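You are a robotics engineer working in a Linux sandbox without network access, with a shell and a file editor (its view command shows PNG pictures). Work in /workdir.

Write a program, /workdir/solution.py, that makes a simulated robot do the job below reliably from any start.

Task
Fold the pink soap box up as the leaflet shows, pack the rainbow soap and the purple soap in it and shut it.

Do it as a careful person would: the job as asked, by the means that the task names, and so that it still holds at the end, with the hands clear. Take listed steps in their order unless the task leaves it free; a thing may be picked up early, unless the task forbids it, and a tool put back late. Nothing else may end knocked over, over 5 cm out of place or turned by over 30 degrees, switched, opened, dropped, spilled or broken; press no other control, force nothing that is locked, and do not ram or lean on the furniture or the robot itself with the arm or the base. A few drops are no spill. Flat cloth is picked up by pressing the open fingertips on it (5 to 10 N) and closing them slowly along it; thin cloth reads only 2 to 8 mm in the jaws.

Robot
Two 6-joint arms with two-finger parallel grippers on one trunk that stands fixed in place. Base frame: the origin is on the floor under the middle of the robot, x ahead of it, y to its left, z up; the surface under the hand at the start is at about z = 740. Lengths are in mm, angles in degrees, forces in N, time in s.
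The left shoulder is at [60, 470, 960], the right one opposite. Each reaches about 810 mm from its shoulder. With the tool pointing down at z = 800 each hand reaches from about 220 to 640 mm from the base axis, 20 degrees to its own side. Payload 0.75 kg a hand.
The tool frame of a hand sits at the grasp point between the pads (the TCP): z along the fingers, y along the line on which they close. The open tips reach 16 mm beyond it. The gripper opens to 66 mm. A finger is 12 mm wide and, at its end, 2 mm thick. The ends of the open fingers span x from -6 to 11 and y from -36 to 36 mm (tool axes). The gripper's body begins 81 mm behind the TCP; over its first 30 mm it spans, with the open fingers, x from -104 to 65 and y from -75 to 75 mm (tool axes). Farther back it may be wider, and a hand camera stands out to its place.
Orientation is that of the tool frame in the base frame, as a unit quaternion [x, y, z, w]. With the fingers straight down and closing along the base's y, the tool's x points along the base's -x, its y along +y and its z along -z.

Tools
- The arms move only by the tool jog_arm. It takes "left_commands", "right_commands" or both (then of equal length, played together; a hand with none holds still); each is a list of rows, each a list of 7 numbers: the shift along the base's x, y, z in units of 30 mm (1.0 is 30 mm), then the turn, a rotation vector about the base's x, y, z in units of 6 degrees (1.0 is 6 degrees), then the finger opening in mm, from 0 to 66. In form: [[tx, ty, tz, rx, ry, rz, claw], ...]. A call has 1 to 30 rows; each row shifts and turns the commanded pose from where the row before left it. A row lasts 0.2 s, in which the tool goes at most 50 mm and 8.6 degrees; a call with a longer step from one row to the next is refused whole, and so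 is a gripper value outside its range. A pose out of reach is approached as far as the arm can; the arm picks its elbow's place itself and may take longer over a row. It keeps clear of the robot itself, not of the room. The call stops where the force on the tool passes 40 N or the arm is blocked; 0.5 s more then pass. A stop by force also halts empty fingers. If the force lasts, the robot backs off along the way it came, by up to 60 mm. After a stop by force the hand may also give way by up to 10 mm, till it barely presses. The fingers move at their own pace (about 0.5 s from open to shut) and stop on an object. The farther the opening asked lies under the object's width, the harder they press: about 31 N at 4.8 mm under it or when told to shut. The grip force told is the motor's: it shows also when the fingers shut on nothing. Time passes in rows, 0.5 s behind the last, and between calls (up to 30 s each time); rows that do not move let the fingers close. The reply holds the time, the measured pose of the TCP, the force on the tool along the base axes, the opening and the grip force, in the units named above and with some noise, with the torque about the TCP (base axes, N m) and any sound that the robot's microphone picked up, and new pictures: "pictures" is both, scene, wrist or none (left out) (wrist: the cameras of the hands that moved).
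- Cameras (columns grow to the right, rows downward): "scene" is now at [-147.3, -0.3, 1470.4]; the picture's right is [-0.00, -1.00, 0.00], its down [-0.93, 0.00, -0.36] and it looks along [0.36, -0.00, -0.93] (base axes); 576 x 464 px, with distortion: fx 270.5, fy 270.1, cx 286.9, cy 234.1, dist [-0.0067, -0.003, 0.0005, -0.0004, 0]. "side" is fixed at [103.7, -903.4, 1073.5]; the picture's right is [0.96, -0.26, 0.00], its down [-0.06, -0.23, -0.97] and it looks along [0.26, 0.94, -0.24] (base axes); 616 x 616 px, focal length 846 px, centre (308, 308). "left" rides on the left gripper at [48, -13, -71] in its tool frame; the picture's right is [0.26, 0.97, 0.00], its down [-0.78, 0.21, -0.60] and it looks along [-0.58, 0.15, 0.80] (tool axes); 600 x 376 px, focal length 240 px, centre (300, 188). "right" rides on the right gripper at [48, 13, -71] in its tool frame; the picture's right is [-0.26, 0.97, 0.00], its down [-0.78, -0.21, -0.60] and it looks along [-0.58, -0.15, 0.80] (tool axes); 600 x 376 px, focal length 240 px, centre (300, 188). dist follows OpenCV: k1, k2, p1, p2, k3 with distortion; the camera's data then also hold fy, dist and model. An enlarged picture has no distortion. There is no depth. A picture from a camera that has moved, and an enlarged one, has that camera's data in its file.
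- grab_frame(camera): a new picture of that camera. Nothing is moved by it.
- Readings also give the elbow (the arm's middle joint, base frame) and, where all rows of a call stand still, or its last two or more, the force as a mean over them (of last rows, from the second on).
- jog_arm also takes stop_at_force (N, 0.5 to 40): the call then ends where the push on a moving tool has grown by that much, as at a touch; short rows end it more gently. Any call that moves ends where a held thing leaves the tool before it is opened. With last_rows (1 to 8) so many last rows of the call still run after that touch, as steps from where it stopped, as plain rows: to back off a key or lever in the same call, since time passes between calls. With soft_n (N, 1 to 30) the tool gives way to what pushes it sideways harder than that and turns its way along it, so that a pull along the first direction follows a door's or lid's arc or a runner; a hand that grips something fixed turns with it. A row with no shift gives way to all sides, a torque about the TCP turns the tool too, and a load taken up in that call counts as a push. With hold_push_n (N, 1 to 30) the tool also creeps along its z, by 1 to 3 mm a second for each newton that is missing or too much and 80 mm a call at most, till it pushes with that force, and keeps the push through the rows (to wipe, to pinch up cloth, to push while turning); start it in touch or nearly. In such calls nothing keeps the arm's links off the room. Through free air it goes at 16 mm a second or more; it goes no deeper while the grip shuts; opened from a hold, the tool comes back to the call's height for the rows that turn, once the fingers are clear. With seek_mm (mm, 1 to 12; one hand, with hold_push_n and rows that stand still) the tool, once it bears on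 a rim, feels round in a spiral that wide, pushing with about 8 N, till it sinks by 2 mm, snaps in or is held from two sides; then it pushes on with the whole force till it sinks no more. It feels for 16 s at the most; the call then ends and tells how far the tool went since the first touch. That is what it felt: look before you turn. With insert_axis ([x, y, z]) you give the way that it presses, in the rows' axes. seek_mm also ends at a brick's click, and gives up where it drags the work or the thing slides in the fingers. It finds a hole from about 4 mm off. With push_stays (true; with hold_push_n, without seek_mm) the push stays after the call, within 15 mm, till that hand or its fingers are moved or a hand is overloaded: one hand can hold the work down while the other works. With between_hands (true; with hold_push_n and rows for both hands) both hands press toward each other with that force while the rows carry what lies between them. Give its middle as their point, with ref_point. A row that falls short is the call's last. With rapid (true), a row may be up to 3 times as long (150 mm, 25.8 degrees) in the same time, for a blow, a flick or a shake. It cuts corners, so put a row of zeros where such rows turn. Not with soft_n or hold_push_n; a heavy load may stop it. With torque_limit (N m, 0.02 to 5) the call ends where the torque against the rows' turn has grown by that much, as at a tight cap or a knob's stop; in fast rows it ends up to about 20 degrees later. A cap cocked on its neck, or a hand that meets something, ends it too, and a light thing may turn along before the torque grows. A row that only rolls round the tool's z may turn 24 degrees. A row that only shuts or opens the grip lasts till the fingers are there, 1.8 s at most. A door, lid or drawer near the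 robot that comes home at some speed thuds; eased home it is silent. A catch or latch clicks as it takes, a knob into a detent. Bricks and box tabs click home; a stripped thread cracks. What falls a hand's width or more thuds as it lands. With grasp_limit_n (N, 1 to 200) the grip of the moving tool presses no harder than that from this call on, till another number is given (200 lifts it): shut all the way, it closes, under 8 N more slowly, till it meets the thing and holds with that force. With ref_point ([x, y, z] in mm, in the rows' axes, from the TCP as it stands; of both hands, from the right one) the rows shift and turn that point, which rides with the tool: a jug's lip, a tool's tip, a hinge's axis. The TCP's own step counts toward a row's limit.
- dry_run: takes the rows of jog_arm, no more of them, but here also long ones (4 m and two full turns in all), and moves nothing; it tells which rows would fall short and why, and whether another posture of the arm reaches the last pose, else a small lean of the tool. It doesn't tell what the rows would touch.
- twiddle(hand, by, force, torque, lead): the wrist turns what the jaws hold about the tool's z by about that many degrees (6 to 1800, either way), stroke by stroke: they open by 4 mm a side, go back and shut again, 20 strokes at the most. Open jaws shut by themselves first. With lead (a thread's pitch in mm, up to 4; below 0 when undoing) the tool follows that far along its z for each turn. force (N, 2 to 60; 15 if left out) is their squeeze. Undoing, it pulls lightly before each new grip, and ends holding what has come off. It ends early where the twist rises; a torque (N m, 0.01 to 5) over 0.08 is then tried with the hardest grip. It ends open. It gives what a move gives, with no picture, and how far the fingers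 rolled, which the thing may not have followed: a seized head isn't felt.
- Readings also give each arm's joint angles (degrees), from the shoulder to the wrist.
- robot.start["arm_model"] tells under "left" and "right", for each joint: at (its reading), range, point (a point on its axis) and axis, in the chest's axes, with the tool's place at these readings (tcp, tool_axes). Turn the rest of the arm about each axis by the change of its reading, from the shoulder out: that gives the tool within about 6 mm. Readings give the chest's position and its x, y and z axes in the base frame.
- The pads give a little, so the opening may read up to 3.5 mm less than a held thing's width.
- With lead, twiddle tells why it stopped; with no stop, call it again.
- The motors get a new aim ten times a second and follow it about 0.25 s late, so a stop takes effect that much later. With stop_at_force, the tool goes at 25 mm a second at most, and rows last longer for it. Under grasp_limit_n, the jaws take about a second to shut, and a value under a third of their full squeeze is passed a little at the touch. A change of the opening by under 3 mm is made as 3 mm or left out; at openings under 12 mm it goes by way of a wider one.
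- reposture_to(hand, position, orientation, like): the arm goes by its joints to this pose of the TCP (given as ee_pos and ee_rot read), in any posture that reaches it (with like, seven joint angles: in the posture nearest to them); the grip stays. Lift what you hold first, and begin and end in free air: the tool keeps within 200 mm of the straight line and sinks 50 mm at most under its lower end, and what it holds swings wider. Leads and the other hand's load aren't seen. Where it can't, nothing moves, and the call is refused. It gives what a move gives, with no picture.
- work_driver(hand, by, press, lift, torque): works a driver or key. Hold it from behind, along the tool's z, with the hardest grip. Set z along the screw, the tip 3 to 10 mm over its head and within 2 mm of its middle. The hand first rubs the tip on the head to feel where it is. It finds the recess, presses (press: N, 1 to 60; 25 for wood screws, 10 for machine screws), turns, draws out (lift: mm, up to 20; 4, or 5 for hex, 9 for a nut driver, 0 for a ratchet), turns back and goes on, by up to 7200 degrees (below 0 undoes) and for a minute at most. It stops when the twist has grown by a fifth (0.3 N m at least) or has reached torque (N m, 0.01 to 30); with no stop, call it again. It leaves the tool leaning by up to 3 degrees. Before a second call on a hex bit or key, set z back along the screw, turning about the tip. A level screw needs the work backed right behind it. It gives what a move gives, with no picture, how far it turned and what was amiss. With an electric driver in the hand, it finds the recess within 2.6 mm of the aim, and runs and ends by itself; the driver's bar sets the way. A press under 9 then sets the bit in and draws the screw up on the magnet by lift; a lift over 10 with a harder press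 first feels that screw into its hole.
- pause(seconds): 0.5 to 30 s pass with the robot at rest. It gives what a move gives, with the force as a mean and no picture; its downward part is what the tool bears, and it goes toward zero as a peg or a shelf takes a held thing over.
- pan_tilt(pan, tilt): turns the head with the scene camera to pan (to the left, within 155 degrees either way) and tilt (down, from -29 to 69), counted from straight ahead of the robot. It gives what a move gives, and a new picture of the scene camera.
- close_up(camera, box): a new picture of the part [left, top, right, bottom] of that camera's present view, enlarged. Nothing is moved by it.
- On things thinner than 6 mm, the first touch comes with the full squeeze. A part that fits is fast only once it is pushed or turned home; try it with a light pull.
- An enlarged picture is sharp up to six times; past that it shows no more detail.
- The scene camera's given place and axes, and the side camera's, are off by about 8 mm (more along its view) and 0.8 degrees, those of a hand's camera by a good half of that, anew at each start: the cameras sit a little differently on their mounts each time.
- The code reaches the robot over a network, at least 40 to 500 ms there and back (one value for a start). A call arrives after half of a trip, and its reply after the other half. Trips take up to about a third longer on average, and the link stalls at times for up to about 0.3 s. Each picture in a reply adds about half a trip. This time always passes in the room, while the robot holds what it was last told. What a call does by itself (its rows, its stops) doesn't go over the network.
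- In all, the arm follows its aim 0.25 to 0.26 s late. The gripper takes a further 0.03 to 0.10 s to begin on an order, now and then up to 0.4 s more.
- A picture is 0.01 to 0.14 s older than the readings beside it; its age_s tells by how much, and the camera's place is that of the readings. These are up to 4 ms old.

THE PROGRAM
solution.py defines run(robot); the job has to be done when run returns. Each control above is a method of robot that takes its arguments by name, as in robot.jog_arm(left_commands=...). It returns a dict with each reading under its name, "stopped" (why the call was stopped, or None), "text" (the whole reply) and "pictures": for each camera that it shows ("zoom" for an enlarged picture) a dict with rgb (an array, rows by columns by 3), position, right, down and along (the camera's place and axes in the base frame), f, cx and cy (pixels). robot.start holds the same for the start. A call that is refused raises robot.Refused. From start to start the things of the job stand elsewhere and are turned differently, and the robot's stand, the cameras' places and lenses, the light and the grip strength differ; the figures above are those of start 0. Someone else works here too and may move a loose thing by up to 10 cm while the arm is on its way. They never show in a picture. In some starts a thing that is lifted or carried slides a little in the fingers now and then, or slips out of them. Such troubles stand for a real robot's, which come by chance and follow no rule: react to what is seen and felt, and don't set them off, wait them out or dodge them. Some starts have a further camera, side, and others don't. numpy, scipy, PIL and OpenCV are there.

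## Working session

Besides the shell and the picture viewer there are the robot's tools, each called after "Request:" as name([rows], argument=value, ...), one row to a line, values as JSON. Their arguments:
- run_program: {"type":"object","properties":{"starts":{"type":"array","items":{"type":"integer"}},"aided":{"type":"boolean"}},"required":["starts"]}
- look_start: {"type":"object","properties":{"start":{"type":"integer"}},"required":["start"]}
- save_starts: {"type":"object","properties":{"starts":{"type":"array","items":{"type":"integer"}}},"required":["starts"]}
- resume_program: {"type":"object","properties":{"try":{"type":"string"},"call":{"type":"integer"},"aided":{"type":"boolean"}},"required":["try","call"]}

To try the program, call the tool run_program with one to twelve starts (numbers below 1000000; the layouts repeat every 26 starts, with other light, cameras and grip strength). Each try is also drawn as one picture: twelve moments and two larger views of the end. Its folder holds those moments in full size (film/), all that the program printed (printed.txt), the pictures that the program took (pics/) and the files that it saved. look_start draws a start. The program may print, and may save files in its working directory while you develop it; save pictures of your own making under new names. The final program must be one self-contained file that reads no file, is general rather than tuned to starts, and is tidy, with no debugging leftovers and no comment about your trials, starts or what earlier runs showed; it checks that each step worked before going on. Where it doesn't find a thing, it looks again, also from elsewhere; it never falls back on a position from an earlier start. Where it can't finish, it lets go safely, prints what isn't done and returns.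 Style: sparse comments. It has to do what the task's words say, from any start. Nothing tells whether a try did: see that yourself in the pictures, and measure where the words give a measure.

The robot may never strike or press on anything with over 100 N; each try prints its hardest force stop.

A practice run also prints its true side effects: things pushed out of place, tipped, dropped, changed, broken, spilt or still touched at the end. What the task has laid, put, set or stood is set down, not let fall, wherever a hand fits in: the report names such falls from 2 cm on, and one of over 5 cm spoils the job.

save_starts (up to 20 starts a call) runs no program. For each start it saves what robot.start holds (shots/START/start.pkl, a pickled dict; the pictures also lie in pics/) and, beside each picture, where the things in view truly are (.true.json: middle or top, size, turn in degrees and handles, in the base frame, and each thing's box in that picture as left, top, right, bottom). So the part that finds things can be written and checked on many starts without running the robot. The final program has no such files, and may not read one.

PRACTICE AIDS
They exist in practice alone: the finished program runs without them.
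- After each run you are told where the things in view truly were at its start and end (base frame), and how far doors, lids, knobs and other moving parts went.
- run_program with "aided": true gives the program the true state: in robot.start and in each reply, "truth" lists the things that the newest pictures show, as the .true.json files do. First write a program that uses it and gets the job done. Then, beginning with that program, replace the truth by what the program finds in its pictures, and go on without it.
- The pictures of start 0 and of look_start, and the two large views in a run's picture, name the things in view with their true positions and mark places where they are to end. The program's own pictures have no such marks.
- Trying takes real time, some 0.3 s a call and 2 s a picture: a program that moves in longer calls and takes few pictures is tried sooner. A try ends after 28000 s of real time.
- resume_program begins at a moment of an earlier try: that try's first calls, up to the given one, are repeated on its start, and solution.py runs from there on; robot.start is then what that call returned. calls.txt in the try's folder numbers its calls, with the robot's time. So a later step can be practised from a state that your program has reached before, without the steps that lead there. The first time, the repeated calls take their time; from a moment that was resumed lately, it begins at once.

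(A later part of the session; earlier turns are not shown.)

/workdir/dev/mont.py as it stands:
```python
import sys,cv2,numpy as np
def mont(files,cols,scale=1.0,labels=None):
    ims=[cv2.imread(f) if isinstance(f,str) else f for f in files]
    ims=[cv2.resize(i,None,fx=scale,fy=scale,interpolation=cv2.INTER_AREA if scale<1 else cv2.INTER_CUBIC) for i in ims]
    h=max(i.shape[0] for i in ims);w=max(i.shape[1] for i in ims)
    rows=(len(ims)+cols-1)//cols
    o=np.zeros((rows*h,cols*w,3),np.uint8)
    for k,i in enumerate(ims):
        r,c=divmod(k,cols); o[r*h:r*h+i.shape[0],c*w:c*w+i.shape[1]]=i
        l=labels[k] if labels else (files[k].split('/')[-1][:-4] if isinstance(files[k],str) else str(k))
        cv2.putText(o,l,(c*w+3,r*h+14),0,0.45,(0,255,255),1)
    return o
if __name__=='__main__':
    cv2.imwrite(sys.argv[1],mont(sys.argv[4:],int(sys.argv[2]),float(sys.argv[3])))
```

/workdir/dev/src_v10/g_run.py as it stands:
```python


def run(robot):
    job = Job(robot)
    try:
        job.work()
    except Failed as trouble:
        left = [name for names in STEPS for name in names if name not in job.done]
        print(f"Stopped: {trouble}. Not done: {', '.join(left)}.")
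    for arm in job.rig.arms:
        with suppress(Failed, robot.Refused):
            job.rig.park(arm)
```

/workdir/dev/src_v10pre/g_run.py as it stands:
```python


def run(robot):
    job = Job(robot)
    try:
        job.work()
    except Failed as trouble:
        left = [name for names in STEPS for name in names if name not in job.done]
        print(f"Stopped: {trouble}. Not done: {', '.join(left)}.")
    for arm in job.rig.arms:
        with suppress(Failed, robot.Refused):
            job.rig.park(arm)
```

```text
truly, at the end (base frame, mm): pink soap box middle [359.0, 43.0, 741.0], turned 2.0 degrees; rainbow soap middle [319.0, 42.0, 755.0], turned 92.0 degrees; pink soap box inside top [359.0, 44.0, 743.0], turned 2.0 degrees; purple soap middle [390.0, 39.0, 755.0], turned -88.0 degrees; soap board middle [433.0, -157.0, 743.0], turned 2.0 degrees; pink soap box back wall middle [357.0, 94.0, 760.0], turned to 90.0 degrees (shut 90.0, open 0.0); pink soap box right back ear middle [423.0, 94.0, 759.0], turned to 89.5 degrees (shut 90.0, open 0.0); pink soap box left back ear middle [291.0, 88.0, 759.0], turned to 89.5 degrees (shut 90.0, open 0.0)
truly, parts that move: pink soap box back wall turns from 90 (shut) to 0 (open) degrees: -0 at the start, -11.1 to 90.8 on the way, 90 at the end; pink soap box front wall turns from 90 (shut) to 0 (open) degrees: -0 at the start, -0 to 92.2 on the way, 89.2 at the end; pink soap box lid turns from 90 (shut) to 0 (open) degrees: -0 at the start, -0.5 to 94.1 on the way, 94.1 at the end; pink soap box right side turns from 90 (shut) to 0 (open) degrees: 0 at the start, 0 to 131 on the way, 89.5 at the end; pink soap box left side turns from 90 (shut) to 0 (open) degrees: 0 at the start, -0.1 to 139.7 on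 the way, 89.5 at the end; pink soap box right back ear turns from 90 (shut) to 0 (open) degrees: 0 at the start, 0 to 143.6 on the way, 89.5 at the end; pink soap box left back ear turns from 90 (shut) to 0 (open) degrees: 0 at the start, -11.6 to 144.4 on the way, 89.5 at the end; pink soap box wall top turns from 90 (shut) to 0 (open) degrees: -0 at the start, -0 to 113.7 on the way, 81.4 at the end

start 373: the program ran to its end; ended at 1089 s after 480 calls; force stops 0; side effects: none; picture: runs/104_start373/film.png
truly, at the start (base frame, mm): pink soap box middle [322.0, 53.0, 741.0], turned -87.0 degrees; rainbow soap middle [406.0, -261.0, 758.0], turned -165.0 degrees; pink soap box inside top [323.0, 53.0, 743.0], turned -87.0 degrees; purple soap middle [424.0, -355.0, 758.0], turned -172.0 degrees; pink soap box back wall middle [391.0, 56.0, 741.0], turned to -0.0 degrees (shut 90.0, open 0.0); pink soap box right side middle [326.0, -52.0, 741.0], turned to 0.0 degrees (shut 90.0, open 0.0); pink soap box right back ear middle [395.0, -48.0, 741.0], turned to 0.0 degrees (shut 90.0, open 0.0); pink soap box front wall middle [252.0, 50.0, 741.0], turned to -0.0 degrees (shut 90.0, open 0.0); pink soap box lid middle [456.0, 59.0, 741.0], turned to -0.0 degrees (shut 90.0, open 0.0); pink soap box right front ear middle [256.0, -54.0, 741.0], turned to 0.0 degrees (shut 90.0, open 0.0); pink soap box right lid wing middle [462.0, -36.0, 741.0], turned to 0.0 degrees (shut 90.0, open 0.0); pink soap box wall top middle [231.0, 49.0, 741.0], turned to -0.0 degrees (shut 90.0, open 0.0); pink soap box left side middle [317.0, 158.0, 741.0], turned to 0.0 degrees (shut 90.0, open 0.0); pink soap box left back ear middle [386.0, 160.0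, 741.0], turned to 0.0 degrees (shut 90.0, open 0.0); pink soap box inner wall middle [210.0, 48.0, 741.0], turned to -0.0 degrees (shut 90.0, open 0.0); pink soap box lid flap middle [516.0, 62.0, 741.0], turned to 0.0 degrees (shut 90.0, open 0.0)
truly, at the end (base frame, mm): pink soap box middle [400.0, 49.0, 741.0], turned -5.0 degrees; rainbow soap middle [364.0, 55.0, 755.0], turned 83.0 degrees; pink soap box inside top [400.0, 51.0, 743.0], turned -5.0 degrees; purple soap middle [434.0, 48.0, 755.0], turned 84.0 degrees; soap board middle [415.0, -308.0, 743.0], turned -169.0 degrees; pink soap box left back ear middle [339.0, 104.0, 759.0], turned to 89.2 degrees (shut 90.0, open 0.0); pink soap box back wall middle [405.0, 102.0, 760.0], turned to 86.3 degrees (shut 90.0, open 0.0); pink soap box right back ear middle [470.0, 91.0, 759.0], turned to 89.2 degrees (shut 90.0, open 0.0)
truly, parts that move: pink soap box back wall turns from 90 (shut) to 0 (open) degrees: -0 at the start, -1 to 90.7 on the way, 86.3 at the end; pink soap box right side turns from 90 (shut) to 0 (open) degrees: 0 at the start, 0 to 139.7 on the way, 90 at the end; pink soap box right back ear turns from 90 (shut) to 0 (open) degrees: 0 at the start, -11.5 to 142.7 on the way, 89.2 at the end; pink soap box front wall turns from 90 (shut) to 0 (open) degrees: -0 at the start, -0.1 to 93.1 on the way, 89.2 at the end; pink soap box lid turns from 90 (shut) to 0 (open) degrees: -0 at the start, -0.2 to 97.2 on the way, 97.2 at the end; pink soap box right front ear turns from 90 (shut) to 0 (open) degrees: 0 at the start, -11.6 to 144.7 on the way, 89.4 at the end; pink soap box right lid wing turns from 90 (shut) to 0 (open) degrees: 0 at the start, -0.1 to 167.6 on the way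, 92.4 at the end; pink soap box wall top turns from 90 (shut) to 0 (open) degrees: -0 at the start, -0 to 104.4 on the way, 81.4 at the end

start 375: the program ran to its end; ended at 1139 s after 507 calls; force stops 0; side effects: none; picture: runs/104_start375/film.png
truly, at the start (base frame, mm): pink soap box middle [341.0, 54.0, 741.0], turned -117.0 degrees; rainbow soap middle [404.0, -203.0, 758.0], turned 73.0 degrees; pink soap box inside top [342.0, 53.0, 743.0], turned -117.0 degrees; purple soap middle [315.0, -169.0, 758.0], turned 66.0 degrees; pink soap box front wall middle [279.0, 85.0, 741.0], turned to -0.0 degrees (shut 90.0, open 0.0); soap board middle [360.0, -186.0, 743.0], turned 69.0 degrees; pink soap box wall top middle [259.0, 95.0, 741.0], turned to -0.0 degrees (shut 90.0, open 0.0); pink soap box inner wall middle [241.0, 105.0, 741.0], turned to -0.0 degrees (shut 90.0, open 0.0); pink soap box right front ear middle [231.0, -7.0, 741.0], turned to 0.0 degrees (shut 90.0, open 0.0); pink soap box right side middle [294.0, -39.0, 741.0], turned to 0.0 degrees (shut 90.0, open 0.0); pink soap box back wall middle [403.0, 23.0, 741.0], turned to -0.0 degrees (shut 90.0, open 0.0); pink soap box left front ear middle [325.0, 179.0, 741.0], turned to 0.0 degrees (shut 90.0, open 0.0); pink soap box left side middle [388.0, 147.0, 741.0], turned to 0.0 degrees (shut 90.0, open 0.0); pink soap box right back ear middle [355.0, -70.0, 741.0], turned to 0.0 degrees (shut 90.0, open 0.0); pink soap box right lid wing middle [420.0, -92.0, 741.0], turned to 0.0 degrees (shut 90.0, open 0.0); pink soap box left back ear middle [449.0, 116.0, 741.0], turned to 0.0 degrees (shut 90.0, open 0.0)
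truly, at the end (base frame, mm): pink soap box middle [375.0, 47.0, 741.0], turned -4.0 degrees; rainbow soap middle [337.0, 55.0, 755.0], turned 87.0 degrees; pink soap box inside top [375.0, 49.0, 743.0], turned -4.0 degrees; purple soap middle [408.0, 47.0, 755.0], turned 86.0 degrees; soap board middle [360.0, -186.0, 743.0], turned 69.0 degrees; pink soap box back wall middle [379.0, 99.0, 760.0], turned to 86.3 degrees (shut 90.0, open 0.0); pink soap box left back ear middle [313.0, 100.0, 759.0], turned to 89.4 degrees (shut 90.0, open 0.0); pink soap box right back ear middle [444.0, 91.0, 759.0], turned to 89.5 degrees (shut 90.0, open 0.0)
truly, parts that move: pink soap box front wall turns from 90 (shut) to 0 (open) degrees: -0 at the start, -0.1 to 91.4 on the way, 89.2 at the end; pink soap box wall top turns from 90 (shut) to 0 (open) degrees: -0 at the start, -0 to 113.6 on the way, 85.9 at the end; pink soap box inner wall turns from 90 (shut) to 0 (open) degrees: -0 at the start, -0 to 105.6 on the way, 93.9 at the end; pink soap box right front ear turns from 90 (shut) to 0 (open) degrees: 0 at the start, -4.8 to 146.9 on the way, 89.4 at the end; pink soap box right side turns from 90 (shut) to 0 (open) degrees: 0 at the start, 0 to 136.5 on the way, 89.9 at the end; pink soap box back wall turns from 90 (shut) to 0 (open) degrees: -0 at the start, -12.9 to 91 on the way, 86.3 at the end; pink soap box left front ear turns from 90 (shut) to 0 (open) degrees: 0 at the start, -15.7 to 141 on the way, 89.4 at the end; pink soap box left side turns from 90 (shut) to 0 (open) degrees: 0 at the start, -0.1 to 141.5 on the way, 89.9 at the end

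start 377: the program ran to its end; ended at 1221 s after 516 calls; force stops 0; side effects: none; picture: runs/104_start377/film.png
truly, at the start (base frame, mm): pink soap box middle [331.0, 227.0, 741.0], turned -123.0 degrees; rainbow soap middle [367.0, -187.0, 758.0], turned 36.0 degrees; pink soap box inside top [332.0, 226.0, 743.0], turned -123.0 degrees; purple soap middle [317.0, -106.0, 758.0], turned 29.0 degrees; pink soap box back wall middle [389.0, 189.0, 741.0], turned to -0.0 degrees (shut 90.0, open 0.0); pink soap box front wall middle [272.0, 265.0, 741.0], turned to -0.0 degrees (shut 90.0, open 0.0); pink soap box left side middle [388.0, 314.0, 741.0], turned to 0.0 degrees (shut 90.0, open 0.0); pink soap box wall top middle [254.0, 277.0, 741.0], turned to -0.0 degrees (shut 90.0, open 0.0); pink soap box left back ear middle [445.0, 276.0, 741.0], turned to 0.0 degrees (shut 90.0, open 0.0); pink soap box left front ear middle [329.0, 353.0, 741.0], turned to 0.0 degrees (shut 90.0, open 0.0); pink soap box inner wall middle [237.0, 288.0, 741.0], turned to -0.0 degrees (shut 90.0, open 0.0); pink soap box right side middle [273.0, 139.0, 741.0], turned to 0.0 degrees (shut 90.0, open 0.0); pink soap box lid middle [443.0, 153.0, 741.0], turned to -0.0 degrees (shut 90.0, open 0.0); pink soap box right back ear middle [331.0, 102.0, 741.0], turned to 0.0 degrees (shut 90.0, open 0.0); pink soap box right front ear middle [215.0, 178.0, 741.0], turned to 0.0 degrees (shut 90.0, open 0.0); pink soap box left lid wing middle [497.0, 231.0, 741.0], turned to 0.0 degrees (shut 90.0, open 0.0)
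truly, at the end (base frame, mm): pink soap box middle [362.0, 59.0, 741.0], turned -7.0 degrees; rainbow soap middle [328.0, 69.0, 755.0], turned 83.0 degrees; pink soap box inside top [362.0, 61.0, 743.0], turned -7.0 degrees; purple soap middle [395.0, 54.0, 755.0], turned -98.0 degrees; soap board middle [342.0, -146.0, 743.0], turned 32.0 degrees; pink soap box back wall middle [369.0, 112.0, 760.0], turned to 86.3 degrees (shut 90.0, open 0.0); pink soap box left back ear middle [303.0, 116.0, 759.0], turned to 89.3 degrees (shut 90.0, open 0.0); pink soap box right back ear middle [433.0, 99.0, 759.0], turned to 89.4 degrees (shut 90.0, open 0.0); pink soap box lid middle [363.0, 67.0, 775.0], turned to 97.2 degrees (shut 90.0, open 0.0); pink soap box left lid wing middle [283.0, 76.0, 762.0], turned to 96.1 degrees (shut 90.0, open 0.0)
truly, parts that move: pink soap box back wall turns from 90 (shut) to 0 (open) degrees: -0 at the start, -0.1 to 91.1 on the way, 86.3 at the end; pink soap box front wall turns from 90 (shut) to 0 (open) degrees: -0 at the start, -0.1 to 89.9 on the way, 89.2 at the end; pink soap box left side turns from 90 (shut) to 0 (open) degrees: 0 at the start, 0 to 138.3 on the way, 89.9 at the end; pink soap box wall top turns from 90 (shut) to 0 (open) degrees: -0 at the start, -0 to 118.2 on the way, 85.7 at the end; pink soap box left back ear turns from 90 (shut) to 0 (open) degrees: 0 at the start, -8.7 to 144.3 on the way, 89.3 at the end; pink soap box left front ear turns from 90 (shut) to 0 (open) degrees: 0 at the start, -8.7 to 145.3 on the way, 89.4 at the end; pink soap box inner wall turns from 90 (shut) to 0 (open) degrees: -0 at the start, -0 to 108.9 on the way, 94.2 at the end; pink soap box right side turns from 90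 (shut) to 0 (open) degrees: 0 at the start, 0 to 138.1 on the way, 89.9 at the end

start 380: the program ran to its end; ended at 1143 s after 498 calls; force stops 0; side effects: none; picture: runs/104_start380/film.png
truly, at the start (base frame, mm): pink soap box middle [304.0, 155.0, 741.0], turned 6.0 degrees; rainbow soap middle [359.0, -67.0, 758.0], turned -122.0 degrees; pink soap box inside top [304.0, 156.0, 743.0], turned 6.0 degrees; purple soap middle [437.0, -124.0, 758.0], turned -129.0 degrees; soap board middle [398.0, -96.0, 743.0], turned -126.0 degrees; pink soap box inner wall middle [316.0, 43.0, 741.0], turned to -0.0 degrees (shut 90.0, open 0.0); pink soap box right back ear middle [400.0, 234.0, 741.0], turned to 0.0 degrees (shut 90.0, open 0.0); pink soap box back wall middle [297.0, 224.0, 741.0], turned to -0.0 degrees (shut 90.0, open 0.0); pink soap box wall top middle [314.0, 64.0, 741.0], turned to -0.0 degrees (shut 90.0, open 0.0); pink soap box right lid wing middle [384.0, 300.0, 741.0], turned to 0.0 degrees (shut 90.0, open 0.0); pink soap box right side middle [408.0, 166.0, 741.0], turned to 0.0 degrees (shut 90.0, open 0.0); pink soap box lid middle [290.0, 288.0, 741.0], turned to -0.0 degrees (shut 90.0, open 0.0); pink soap box right front ear middle [415.0, 96.0, 741.0], turned to 0.0 degrees (shut 90.0, open 0.0); pink soap box front wall middle [311.0, 85.0, 741.0], turned to -0.0 degrees (shut 90.0, open 0.0); pink soap box lid flap middle [283.0, 348.0, 741.0], turned to 0.0 degrees (shut 90.0, open 0.0); pink soap box left back ear middle [193.0, 212.0, 741.0], turned to 0.0 degrees (shut 90.0, open 0.0)
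truly, at the end (base frame, mm): pink soap box middle [322.0, 99.0, 741.0], turned -7.0 degrees; rainbow soap middle [288.0, 111.0, 755.0], turned -97.0 degrees; pink soap box inside top [322.0, 101.0, 743.0], turned -7.0 degrees; purple soap middle [358.0, 90.0, 755.0], turned -98.0 degrees; pink soap box back wall middle [329.0, 151.0, 760.0], turned to 86.1 degrees (shut 90.0, open 0.0); pink soap box right back ear middle [394.0, 139.0, 759.0], turned to 89.1 degrees (shut 90.0, open 0.0); pink soap box left back ear middle [263.0, 156.0, 759.0], turned to 89.1 degrees (shut 90.0, open 0.0); pink soap box lid middle [323.0, 106.0, 775.0], turned to 96.2 degrees (shut 90.0, open 0.0); pink soap box right lid wing middle [404.0, 94.0, 763.0], turned to 91.3 degrees (shut 90.0, open 0.0); pink soap box left lid wing middle [243.0, 115.0, 763.0], turned to 94.5 degrees (shut 90.0, open 0.0); pink soap box right side middle [408.0, 88.0, 760.0], turned to 89.7 degrees (shut 90.0, open 0.0); soap board middle [398.0, -96.0, 743.0], turned -126.0 degrees; pink soap box left side middle [236.0, 110.0, 760.0], turned to 89.7 degrees (shut 90.0, open 0.0)
truly, parts that move: pink soap box inner wall turns from 90 (shut) to 0 (open) degrees: -0 at the start, -0 to 108.7 on the way, 95.8 at the end; pink soap box right back ear turns from 90 (shut) to 0 (open) degrees: 0 at the start, -0.7 to 144 on the way, 89.1 at the end; pink soap box back wall turns from 90 (shut) to 0 (open) degrees: -0 at the start, -0.2 to 90.7 on the way, 86.1 at the end; pink soap box wall top turns from 90 (shut) to 0 (open) degrees: -0 at the start, -0 to 112.4 on the way, 83.3 at the end; pink soap box right lid wing turns from 90 (shut) to 0 (open) degrees: 0 at the start, 0 to 166.8 on the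 way, 91.3 at the end; pink soap box right side turns from 90 (shut) to 0 (open) degrees: 0 at the start, 0 to 134.5 on the way, 89.7 at the end; pink soap box lid turns from 90 (shut) to 0 (open) degrees: -0 at the start, -0.1 to 96.2 on the way, 96.2 at the end; pink soap box right front ear turns from 90 (shut) to 0 (open) degrees: 0 at the start, -0.7 to 145.8 on the way, 89.4 at the end

start 382: the program ran to its end; ended at 1491 s after 626 calls; force stops 3, the hardest at 40 N; side effects: none; picture: runs/104_start382/film.png
truly, at the start (base frame, mm): pink soap box middle [274.0, 105.0, 741.0], turned -79.0 degrees; rainbow soap middle [395.0, -175.0, 758.0], turned 19.0 degrees; pink soap box inside top [275.0, 105.0, 743.0], turned -79.0 degrees; purple soap middle [371.0, -82.0, 758.0], turned 12.0 degrees; soap board middle [383.0, -129.0, 743.0], turned 15.0 degrees; pink soap box right back ear middle [361.0, 16.0, 741.0], turned to 0.0 degrees (shut 90.0, open 0.0); pink soap box right side middle [294.0, 2.0, 741.0], turned to 0.0 degrees (shut 90.0, open 0.0); pink soap box right lid wing middle [426.0, 38.0, 741.0], turned to 0.0 degrees (shut 90.0, open 0.0); pink soap box front wall middle [205.0, 91.0, 741.0], turned to -0.0 degrees (shut 90.0, open 0.0); pink soap box back wall middle [342.0, 118.0, 741.0], turned to -0.0 degrees (shut 90.0, open 0.0); pink soap box right front ear middle [225.0, -11.0, 741.0], turned to 0.0 degrees (shut 90.0, open 0.0); pink soap box wall top middle [184.0, 87.0, 741.0], turned to -0.0 degrees (shut 90.0, open 0.0); pink soap box inner wall middle [164.0, 83.0, 741.0], turned to -0.0 degrees (shut 90.0, open 0.0); pink soap box left side middle [253.0, 207.0, 741.0], turned to 0.0 degrees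 (shut 90.0, open 0.0); pink soap box lid middle [405.0, 131.0, 741.0], turned to -0.0 degrees (shut 90.0, open 0.0); pink soap box left back ear middle [321.0, 220.0, 741.0], turned to 0.0 degrees (shut 90.0, open 0.0)
truly, at the end (base frame, mm): pink soap box middle [342.0, 16.0, 741.0], turned 9.0 degrees; rainbow soap middle [300.0, 17.0, 755.0], turned -81.0 degrees; pink soap box inside top [342.0, 17.0, 743.0], turned 9.0 degrees; purple soap middle [374.0, 33.0, 755.0], turned 96.0 degrees; pink soap box lid flap middle [324.0, 127.0, 848.0], turned to 65.0 degrees (shut 90.0, open 0.0); pink soap box right lid wing middle [409.0, 121.0, 802.0], turned to 84.6 degrees (shut 90.0, open 0.0); pink soap box lid middle [325.0, 118.0, 795.0], turned to 50.5 degrees (shut 90.0, open 0.0); soap board middle [382.0, -138.0, 743.0], turned 14.0 degrees; pink soap box left lid wing middle [247.0, 95.0, 802.0], turned to 94.9 degrees (shut 90.0, open 0.0)
truly, parts that move: pink soap box right back ear turns from 90 (shut) to 0 (open) degrees: 0 at the start, -11.8 to 144.3 on the way, 84.7 at the end; pink soap box right side turns from 90 (shut) to 0 (open) degrees: 0 at the start, 0 to 139.8 on the way, 89.5 at the end; pink soap box right lid wing turns from 90 (shut) to 0 (open) degrees: 0 at the start, -0.1 to 167.2 on the way, 84.6 at the end; pink soap box front wall turns from 90 (shut) to 0 (open) degrees: -0 at the start, -0 to 91.6 on the way, 89.2 at the end; pink soap box back wall turns from 90 (shut) to 0 (open) degrees: -0 at the start, -0.2 to 66.5 on the way, 16.9 at the end; pink soap box right front ear turns from 90 (shut) to 0 (open) degrees: 0 at the start, -11.8 to 142.5 on the way, 89.4 at the end; pink soap box wall top turns from 90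 (shut) to 0 (open) degrees: -0 at the start, -0 to 111.5 on the way, 94.2 at the end; pink soap box inner wall turns from 90 (shut) to 0 (open) degrees: -0 at the start, -1.3 to 107.9 on the way, 84.7 at the end
Stopped: the lid doesn't stay shut. Not done: soaps and lid.

start 384: the program ran to its end; ended at 1145 s after 500 calls; force stops 0; side effects: none; picture: runs/104_start384/film.png
truly, at the start (base frame, mm): pink soap box middle [324.0, 251.0, 741.0], turned -143.0 degrees; rainbow soap middle [321.0, -153.0, 758.0], turned -145.0 degrees; pink soap box inside top [325.0, 250.0, 743.0], turned -143.0 degrees; purple soap middle [371.0, -235.0, 758.0], turned -152.0 degrees; pink soap box left side middle [407.0, 315.0, 741.0], turned to 0.0 degrees (shut 90.0, open 0.0); pink soap box left front ear middle [365.0, 370.0, 741.0], turned to 0.0 degrees (shut 90.0, open 0.0); pink soap box front wall middle [282.0, 307.0, 741.0], turned to -0.0 degrees (shut 90.0, open 0.0); pink soap box wall top middle [269.0, 324.0, 741.0], turned to -0.0 degrees (shut 90.0, open 0.0); pink soap box left back ear middle [449.0, 260.0, 741.0], turned to 0.0 degrees (shut 90.0, open 0.0); pink soap box back wall middle [366.0, 196.0, 741.0], turned to -0.0 degrees (shut 90.0, open 0.0); pink soap box inner wall middle [256.0, 341.0, 741.0], turned to -0.0 degrees (shut 90.0, open 0.0); pink soap box right side middle [241.0, 188.0, 741.0], turned to 0.0 degrees (shut 90.0, open 0.0); pink soap box left lid wing middle [482.0, 200.0, 741.0], turned to 0.0 degrees (shut 90.0, open 0.0); pink soap box lid middle [405.0, 144.0, 741.0], turned to -0.0 degrees (shut 90.0, open 0.0); pink soap box right front ear middle [199.0, 244.0, 741.0], turned to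 0.0 degrees (shut 90.0, open 0.0); pink soap box right back ear middle [283.0, 133.0, 741.0], turned to 0.0 degrees (shut 90.0, open 0.0)
truly, at the end (base frame, mm): pink soap box middle [376.0, 24.0, 741.0], turned 1.0 degrees; rainbow soap middle [340.0, 31.0, 755.0], turned 93.0 degrees; pink soap box inside top [376.0, 26.0, 743.0], turned 1.0 degrees; purple soap middle [409.0, 29.0, 755.0], turned 92.0 degrees; soap board middle [346.0, -194.0, 743.0], turned -149.0 degrees; pink soap box back wall middle [375.0, 77.0, 760.0], turned to 86.1 degrees (shut 90.0, open 0.0)
truly, parts that move: pink soap box left side turns from 90 (shut) to 0 (open) degrees: 0 at the start, 0 to 140.5 on the way, 89.9 at the end; pink soap box left front ear turns from 90 (shut) to 0 (open) degrees: 0 at the start, -13.3 to 144.6 on the way, 89.4 at the end; pink soap box front wall turns from 90 (shut) to 0 (open) degrees: -0 at the start, -0 to 91.3 on the way, 89.2 at the end; pink soap box wall top turns from 90 (shut) to 0 (open) degrees: -0 at the start, -0 to 113.4 on the way, 82.7 at the end; pink soap box left back ear turns from 90 (shut) to 0 (open) degrees: 0 at the start, -13.3 to 143.2 on the way, 89.1 at the end; pink soap box back wall turns from 90 (shut) to 0 (open) degrees: -0 at the start, -12.6 to 90.7 on the way, 86.1 at the end; pink soap box inner wall turns from 90 (shut) to 0 (open) degrees: -0 at the start, -0.2 to 104 on the way, 96.1 at the end; pink soap box right side turns from 90 (shut) to 0 (open) degrees: 0 at the start, 0 to 140.1 on the way, 89.9 at the end

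start 386: the program ran to its end; ended at 1270 s after 539 calls; force stops 0; side effects: none; picture: runs/104_start386/film.png
truly, at the start (base frame, mm): pink soap box middle [382.0, 127.0, 741.0], turned -18.0 degrees; rainbow soap middle [411.0, -116.0, 758.0], turned 116.0 degrees; pink soap box inside top [382.0, 128.0, 743.0], turned -18.0 degrees; purple soap middle [321.0, -152.0, 758.0], turned 109.0 degrees; soap board middle [366.0, -134.0, 743.0], turned 112.0 degrees; pink soap box left side middle [282.0, 160.0, 741.0], turned to 0.0 degrees (shut 90.0, open 0.0); pink soap box left front ear middle [260.0, 93.0, 741.0], turned to 0.0 degrees (shut 90.0, open 0.0); pink soap box left back ear middle [304.0, 225.0, 741.0], turned to 0.0 degrees (shut 90.0, open 0.0); pink soap box front wall middle [360.0, 60.0, 741.0], turned to -0.0 degrees (shut 90.0, open 0.0); pink soap box back wall middle [403.0, 193.0, 741.0], turned to -0.0 degrees (shut 90.0, open 0.0); pink soap box wall top middle [353.0, 40.0, 741.0], turned to -0.0 degrees (shut 90.0, open 0.0); pink soap box inner wall middle [346.0, 20.0, 741.0], turned to -0.0 degrees (shut 90.0, open 0.0); pink soap box left lid wing middle [335.0, 286.0, 741.0], turned to 0.0 degrees (shut 90.0, open 0.0); pink soap box lid middle [424.0, 254.0, 741.0], turned to -0.0 degrees (shut 90.0, open 0.0); pink soap box right front ear middle [458.0, 27.0, 741.0], turned to 0.0 degrees (shut 90.0, open 0.0); pink soap box right side middle [481.0, 94.0, 741.0], turned to 0.0 degrees (shut 90.0, open 0.0)
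truly, at the end (base frame, mm): pink soap box middle [376.0, 71.0, 741.0], turned -9.0 degrees; rainbow soap middle [344.0, 73.0, 755.0], turned 80.0 degrees; pink soap box inside top [376.0, 72.0, 743.0], turned -9.0 degrees; purple soap middle [415.0, 69.0, 755.0], turned 86.0 degrees; soap board middle [366.0, -134.0, 743.0], turned 112.0 degrees; pink soap box left back ear middle [318.0, 128.0, 759.0], turned to 90.1 degrees (shut 90.0, open 0.0); pink soap box back wall middle [384.0, 123.0, 760.0], turned to 86.3 degrees (shut 90.0, open 0.0); soap box leaflet middle [698.0, 260.0, 873.0], turned -100.0 degrees; pink soap box right back ear middle [448.0, 108.0, 759.0], turned to 90.2 degrees (shut 90.0, open 0.0); pink soap box lid middle [377.0, 78.0, 775.0], turned to 96.7 degrees (shut 90.0, open 0.0); pink soap box left lid wing middle [297.0, 89.0, 762.0], turned to 95.8 degrees (shut 90.0, open 0.0); pink soap box left side middle [290.0, 84.0, 760.0], turned to 89.8 degrees (shut 90.0, open 0.0)
truly, parts that move: pink soap box left side turns from 90 (shut) to 0 (open) degrees: 0 at the start, -0.1 to 140.1 on the way, 89.8 at the end; pink soap box left front ear turns from 90 (shut) to 0 (open) degrees: 0 at the start, -12.5 to 143.1 on the way, 89.4 at the end; pink soap box left back ear turns from 90 (shut) to 0 (open) degrees: 0 at the start, -12.4 to 140.4 on the way, 90.1 at the end; pink soap box front wall turns from 90 (shut) to 0 (open) degrees: -0 at the start, -0.1 to 92.1 on the way, 89.3 at the end; pink soap box back wall turns from 90 (shut) to 0 (open) degrees: -0 at the start, -0.1 to 90.8 on the way, 86.3 at the end; pink soap box wall top turns from 90 (shut) to 0 (open) degrees: -0 at the start, -0 to 109.6 on the way, 84.4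 at the end; pink soap box inner wall turns from 90 (shut) to 0 (open) degrees: -0 at the start, -1.3 to 108.8 on the way, 95.9 at the end; pink soap box left lid wing turns from 90 (shut) to 0 (open) degrees: 0 at the start, 0 to 172 on the way, 95.8 at the end

start 388: the program ran to its end; ended at 1535 s after 553 calls; force stops 1, the hardest at 40 N; side effects: none; picture: runs/104_start388/film.png
truly, at the start (base frame, mm): pink soap box middle [353.0, 101.0, 741.0], turned -32.0 degrees; rainbow soap middle [419.0, -136.0, 758.0], turned -115.0 degrees; pink soap box inside top [354.0, 103.0, 743.0], turned -32.0 degrees; purple soap middle [502.0, -183.0, 758.0], turned -122.0 degrees; pink soap box right front ear middle [404.0, -14.0, 741.0], turned to 0.0 degrees (shut 90.0, open 0.0); soap board middle [460.0, -160.0, 743.0], turned -119.0 degrees; pink soap box inner wall middle [294.0, 6.0, 741.0], turned to 0.0 degrees (shut 90.0, open 0.0); pink soap box wall top middle [305.0, 24.0, 741.0], turned to -0.0 degrees (shut 90.0, open 0.0); pink soap box front wall middle [316.0, 42.0, 741.0], turned to -0.0 degrees (shut 90.0, open 0.0); pink soap box back wall middle [390.0, 160.0, 741.0], turned to -0.0 degrees (shut 90.0, open 0.0); pink soap box left side middle [265.0, 157.0, 741.0], turned to 0.0 degrees (shut 90.0, open 0.0); pink soap box left back ear middle [302.0, 215.0, 741.0], turned to 0.0 degrees (shut 90.0, open 0.0); pink soap box right side middle [442.0, 46.0, 741.0], turned to 0.0 degrees (shut 90.0, open 0.0); pink soap box left front ear middle [228.0, 97.0, 741.0], turned to -0.0 degrees (shut 90.0, open 0.0); pink soap box lid middle [425.0, 215.0, 741.0], turned to -0.0 degrees (shut 90.0, open 0.0); pink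 soap box left lid wing middle [346.0, 267.0, 741.0], turned to 0.0 degrees (shut 90.0, open 0.0)
truly, at the end (base frame, mm): pink soap box middle [379.0, 22.0, 741.0], turned 0.0 degrees; rainbow soap middle [339.0, 24.0, 755.0], turned -89.0 degrees; pink soap box inside top [378.0, 24.0, 743.0], turned 0.0 degrees; purple soap middle [411.0, 29.0, 755.0], turned -91.0 degrees; soap board middle [460.0, -160.0, 743.0], turned -119.0 degrees; pink soap box back wall middle [378.0, 75.0, 760.0], turned to 86.4 degrees (shut 90.0, open 0.0)
truly, parts that move: pink soap box right front ear turns from 90 (shut) to 0 (open) degrees: 0 at the start, -1.9 to 142.4 on the way, 89.4 at the end; pink soap box inner wall turns from 90 (shut) to 0 (open) degrees: 0 at the start, 0 to 109.2 on the way, 96.4 at the end; pink soap box wall top turns from 90 (shut) to 0 (open) degrees: -0 at the start, -0 to 107.4 on the way, 82.4 at the end; pink soap box front wall turns from 90 (shut) to 0 (open) degrees: -0 at the start, -0.1 to 91.5 on the way, 89.2 at the end; pink soap box back wall turns from 90 (shut) to 0 (open) degrees: -0 at the start, -0.2 to 91 on the way, 86.4 at the end; pink soap box left side turns from 90 (shut) to 0 (open) degrees: 0 at the start, -0.1 to 140.1 on the way, 90 at the end; pink soap box left back ear turns from 90 (shut) to 0 (open) degrees: 0 at the start, -12.6 to 142.8 on the way, 89.2 at the end; pink soap box right side turns from 90 (shut) to 0 (open) degrees: 0 at the start, 0 to 135.1 on the way, 90 at the end
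```

```bash
cd /workdir && for d in runs/104_start*; do echo $d $(cat $d/printed.txt | tr '\n' ' '); done; python3 dev/mont.py dev/m.png 4 0.5 $(for d in runs/104_start*; do ls $d/pics/*zoom.png | tail -1; done); ls runs/104_start382/pics | tail -60; tail -170 runs/104_start382/calls.txt | cut -c1-170
```

```text
runs/104_start364
runs/104_start367
runs/104_start369
runs/104_start371
runs/104_start373
runs/104_start375
runs/104_start377
runs/104_start380
runs/104_start382 Stopped: the lid doesn't stay shut. Not done: soaps and lid.
runs/104_start384
runs/104_start386
runs/104_start388
548_zoom.json
548_zoom.png
550_right.json
550_right.png
553_left.json
553_left.png
558_left.json
558_left.png
562_left.json
562_left.png
571_scene.json
571_scene.png
572_zoom.json
572_zoom.png
574_right.json
574_right.png
577_left.json
577_left.png
582_left.json
582_left.png
584_left.json
584_left.png
588_left.json
588_left.png
591_left.json
591_left.png
592_right.json
592_right.png
610_scene.json
610_scene.png
611_zoom.json
611_zoom.png
613_left.json
613_left.png
617_left.json
617_left.png
619_left.json
619_left.png
623_left.json
623_left.png
627_right.json
627_right.png
628_left.json
628_left.png
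637_scene.json
637_scene.png
638_zoom.json
638_zoom.png
640_left.json
640_left.png
645_left.json
645_left.png
649_left.json
649_left.png
650_right.json
650_right.png
675_scene.json
675_scene.png
676_zoom.json
676_zoom.png
457 1035.7 s jog_arm
458 1035.8 s grab_frame
459 1038.2 s jog_arm
460 1039.6 s jog_arm
461 1042.8 s jog_arm
462 1042.9 s grab_frame
463 1049.7 s jog_arm
464 1050.7 s jog_arm
465 1050.8 s grab_frame
466 1056.9 s jog_arm
467 1056.9 s grab_frame
468 1058.6 s jog_arm
469 1062.0 s jog_arm
470 1063.8 s jog_arm
471 1068.4 s jog_arm
472 1068.5 s grab_frame
473 1070.9 s jog_arm
474 1072.3 s jog_arm
475 1075.1 s jog_arm
476 1075.2 s grab_frame
477 1076.3 s jog_arm
478 1078.8 s jog_arm
479 1078.8 s grab_frame
480 1079.3 s grab_frame
481 1080.7 s jog_arm
482 1082.9 s jog_arm
483 1085.1 s jog_arm
484 1087.9 s jog_arm
485 1094.6 s jog_arm
486 1098.0 s jog_arm
487 1101.5 s pause
488 1106.0 s jog_arm
489 1108.5 s jog_arm
490 1113.4 s jog_arm
491 1114.8 s jog_arm
492 1121.4 s jog_arm
493 1122.5 s jog_arm
494 1125.9 s jog_arm
495 1129.1 s jog_arm
496 1131.7 s jog_arm
497 1135.0 s jog_arm
498 1136.0 s pan_tilt
499 1136.2 s close_up
500 1150.0 s jog_arm
501 1150.0 s grab_frame
502 1155.8 s jog_arm
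503 1160.2 s jog_arm
504 1160.3 s grab_frame
505 1162.2 s jog_arm
506 1165.2 s jog_arm
507 1166.8 s jog_arm
508 1167.8 s jog_arm
509 1167.9 s grab_frame
510 1170.8 s jog_arm
511 1171.9 s jog_arm
512 1174.7 s jog_arm
513 1174.8 s grab_frame
514 1179.9 s jog_arm
515 1181.1 s jog_arm
516 1182.2 s jog_arm
517 1186.3 s jog_arm
518 1191.3 s jog_arm
519 1192.5 s jog_arm
520 1193.7 s jog_arm
521 1194.5 s jog_arm
522 1195.5 s pan_tilt
523 1195.7 s close_up
524 1209.6 s jog_arm
525 1209.6 s grab_frame
526 1215.2 s jog_arm
527 1219.2 s jog_arm
528 1219.3 s grab_frame
529 1221.2 s jog_arm
530 1224.2 s jog_arm
531 1225.8 s jog_arm
532 1227.0 s jog_arm
533 1227.1 s grab_frame
534 1228.4 s jog_arm
535 1228.4 s grab_frame
536 1230.9 s jog_arm
537 1232.1 s jog_arm
538 1234.9 s jog_arm
539 1235.0 s grab_frame
540 1239.2 s jog_arm
541 1244.2 s jog_arm
542 1244.3 s grab_frame
543 1245.2 s grab_frame
544 1246.7 s jog_arm
545 1248.9 s jog_arm
546 1250.9 s jog_arm
547 1253.5 s jog_arm
548 1260.2 s jog_arm
549 1263.5 s jog_arm
550 1267.1 s pause
551 1271.5 s jog_arm
552 1274.3 s jog_arm
553 1279.1 s jog_arm
554 1280.5 s jog_arm
555 1287.5 s jog_arm
556 1290.9 s jog_arm
557 1294.1 s jog_arm
558 1296.5 s jog_arm
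559 1299.7 s jog_arm
560 1300.8 s pan_tilt
561 1300.9 s close_up
562 1315.9 s jog_arm
563 1316.0 s grab_frame
564 1320.1 s jog_arm
565 1325.5 s jog_arm
566 1327.9 s jog_arm
567 1328.0 s grab_frame
568 1334.1 s jog_arm
569 1334.2 s grab_frame
570 1338.0 s jog_arm
571 1341.7 s jog_arm
572 1344.0 s jog_arm
573 1344.1 s grab_frame
574 1355.7 s jog_arm
575 1357.2 s jog_arm
576 1361.0 s jog_arm
577 1361.0 s grab_frame
578 1362.0 s grab_frame
579 1364.0 s jog_arm
580 1368.6 s jog_arm
581 1369.7 s jog_arm
582 1373.1 s jog_arm
583 1376.3 s jog_arm
584 1378.7 s jog_arm
585 1381.5 s jog_arm
586 1382.6 s pan_tilt
587 1382.7 s close_up
588 1396.7 s jog_arm
589 1396.8 s grab_frame
590 1401.0 s jog_arm
591 1407.7 s jog_arm
592 1409.9 s jog_arm
593 1412.3 s jog_arm
594 1412.3 s grab_frame
595 1419.9 s jog_arm
596 1422.5 s jog_arm
597 1427.6 s jog_arm
598 1427.6 s grab_frame
599 1428.1 s grab_frame
600 1429.9 s jog_arm
601 1435.0 s jog_arm
602 1436.3 s jog_arm
603 1443.0 s jog_arm
604 1444.2 s jog_arm
605 1445.3 s jog_arm
606 1447.3 s jog_arm
607 1448.5 s jog_arm
608 1449.7 s jog_arm
609 1450.9 s jog_arm
610 1452.1 s jog_arm
611 1453.2 s jog_arm
612 1454.0 s jog_arm
613 1455.4 s jog_arm
614 1457.4 s jog_arm
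615 1458.6 s jog_arm
616 1459.8 s jog_arm
617 1461.2 s jog_arm
618 1466.8 s pause
619 1470.0 s jog_arm
620 1475.5 s pause
621 1478.1 s jog_arm
622 1481.3 s jog_arm
623 1482.3 s pan_tilt
624 1482.5 s close_up
625 1489.5 s jog_arm
626 1490.7 s jog_arm
```

View /workdir/dev/m.png

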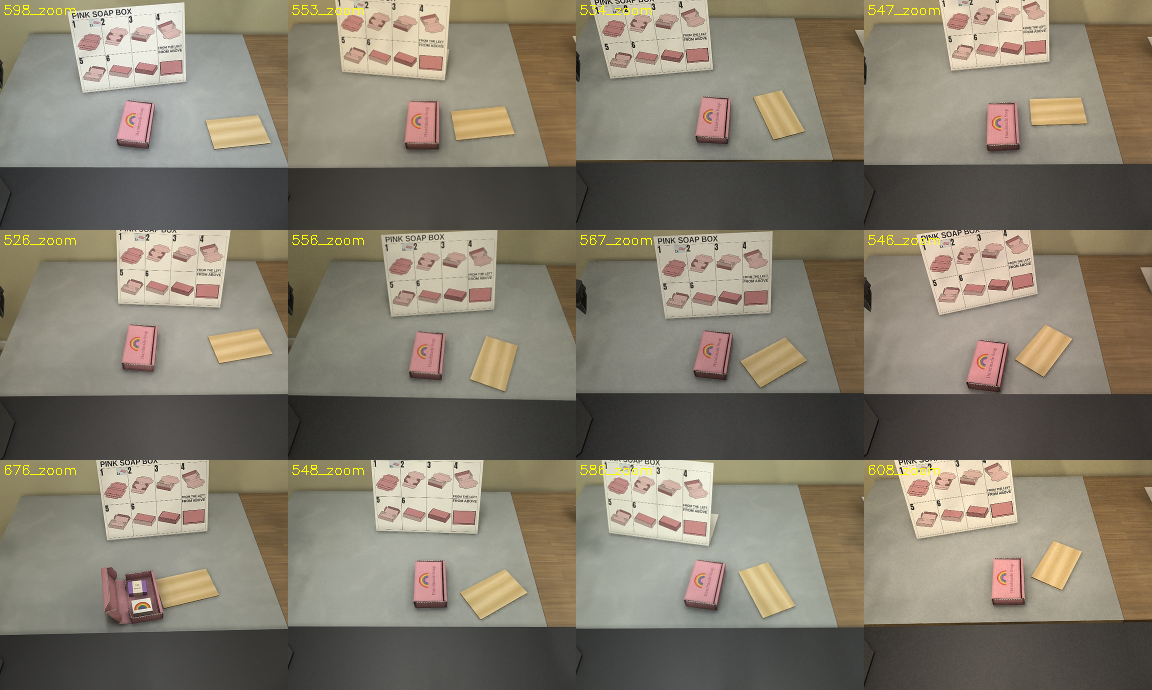

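View /workdir/runs/104_start382/film.png

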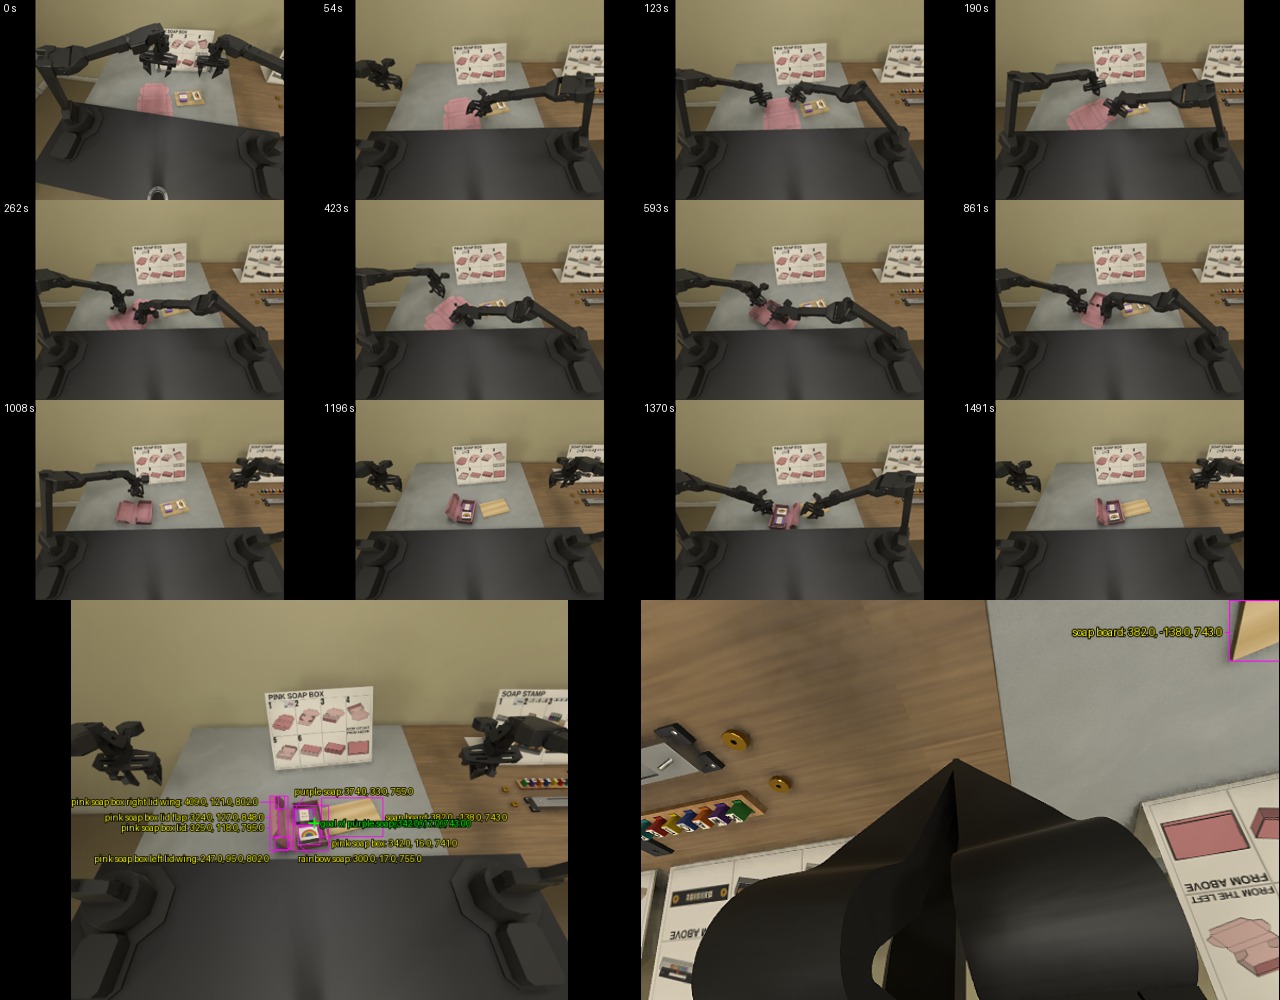

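```bash
cd /workdir && ls runs/104_start382/pics/*.png | sed 's/.*\///' | tail -62 | tr '\n' ' '; python3 dev/mont.py dev/m.png 4 0.6 $(ls runs/104_start382/pics/*.png | tail -44 | head -20); grep -n "^def \|^class \|    def " src/f_job.py src/g_run.py
```

```text
355_left.png 357_left.png 359_right.png 365_left.png 384_left.png 390_left.png 395_left.png 401_left.png 404_left.png 406_right.png 412_left.png 432_left.png 438_left.png 444_left.png 448_left.png 450_left.png 452_right.png 458_left.png 485_left.png 490_left.png 495_left.png 498_right.png 500_right.png 505_right.png 509_right.png 512_right.png 514_right.png 520_right.png 524_right.png 527_left.png 528_right.png 547_scene.png 548_zoom.png 550_right.png 553_left.png 558_left.png 562_left.png 571_scene.png 572_zoom.png 574_right.png 577_left.png 582_left.png 584_left.png 588_left.png 591_left.png 592_right.png 610_scene.png 611_zoom.png 613_left.png 617_left.png 619_left.png 623_left.png 627_right.png 628_left.png 637_scene.png 638_zoom.png 640_left.png 645_left.png 649_left.png 650_right.png 675_scene.png 676_zoom.png src/f_job.py:27:def ear_grip(name, angle, flip, rise=0):
src/f_job.py:35:def front_wall(*angles):
src/f_job.py:39:def wall_grip(flip, *angles):
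src/f_job.py:44:def soap_grip(lean, roll):
src/f_job.py:48:def approach(pose):
src/f_job.py:52:def soap_place(x, yaw):
src/f_job.py:56:def behind_lid(box, roll):
src/f_job.py:60:def on_lid(crease, wall, lid, below, lean):
src/f_job.py:74:def at_front(y, z, roll):
src/f_job.py:78:class Job:
src/f_job.py:79:    def __init__(self, robot):
src/f_job.py:88:    def survey(self):
src/f_job.py:111:    def prepare(self):
src/f_job.py:122:    def sight(self, arm, states):
src/f_job.py:135:    def locate(self, arm, *states):
src/f_job.py:150:    def hold(self, arm, hold):
src/f_job.py:169:    def let_go(self, arm, rise=70):
src/f_job.py:174:    def set_to(self, arm, hover, opening, hold, *creases):
src/f_job.py:182:    def drag(self, handle, path):
src/f_job.py:200:    def carry(self, grip, path):
src/f_job.py:221:    def pry(self, arm, crease, push, radius, angle):
src/f_job.py:248:    def overfold(self, arm, crease, angle, seconds, force=4):
src/f_job.py:268:    def fold_part(self, name, opening, spots):
src/f_job.py:281:    def fold_up(self, arm, name, roll, hold, opening, angle, seconds, enough):
src/f_job.py:303:    def fold_ear(self, arm, name, flip):
src/f_job.py:323:    def side_stage(self, name):
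src/f_job.py:330:        def perform(arm, ways):
src/f_job.py:340:    def wing_stage(self, name):
src/f_job.py:343:        def perform(arm, ways):
src/f_job.py:348:    def curl(self):
src/f_job.py:351:    def wall_rose_straight(self):
src/f_job.py:354:    def curl_stage(self, name):
src/f_job.py:361:        def perform(arm, chosen):
src/f_job.py:380:    def front_stage(self, name):
src/f_job.py:397:        def perform(arm, ways):
src/f_job.py:433:    def bend_top(self, arm, crease):
src/f_job.py:449:    def swing_up(self, arm, crease, harder):
src/f_job.py:458:    def roll_in(self, arm, crease):
src/f_job.py:472:    def snap_in(self, arm, crease):
src/f_job.py:476:        def squeeze(middle, lean, opening, *force):
src/f_job.py:499:    def flap_stage(self, name):
src/f_job.py:510:        def perform(arm, chosen):
src/f_job.py:527:    def lever_flap(self, arm, crease, reach):
src/f_job.py:547:    def choose_grip(self, name):
src/f_job.py:569:    def pack(self, name):
src/f_job.py:609:    def bring(self, arm, place):
src/f_job.py:621:    def lay(self, arm, pose):
src/f_job.py:628:    def lies_right(self, soap):
src/f_job.py:632:    def push_lid(self, arm, crease, steps, force):
src/f_job.py:641:    def raise_lid(self, front, back, crease):
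src/f_job.py:654:    def tip_lid(self, front, back, crease, roll):
src/f_job.py:661:    def tuck(self, front, back, crease, roll):
src/f_job.py:686:    def shut(self, front, roll, back_roll):
src/f_job.py:713:    def packing_stage(self, name):
src/f_job.py:730:        def perform(arm, ways):
src/f_job.py:746:    def withdraw(self):
src/f_job.py:758:    def persist(self, action):
src/f_job.py:771:    def advance(self, stages):
src/f_job.py:790:    def assemble(self):
src/f_job.py:797:    def work(self):
src/g_run.py:3:def run(robot):
```

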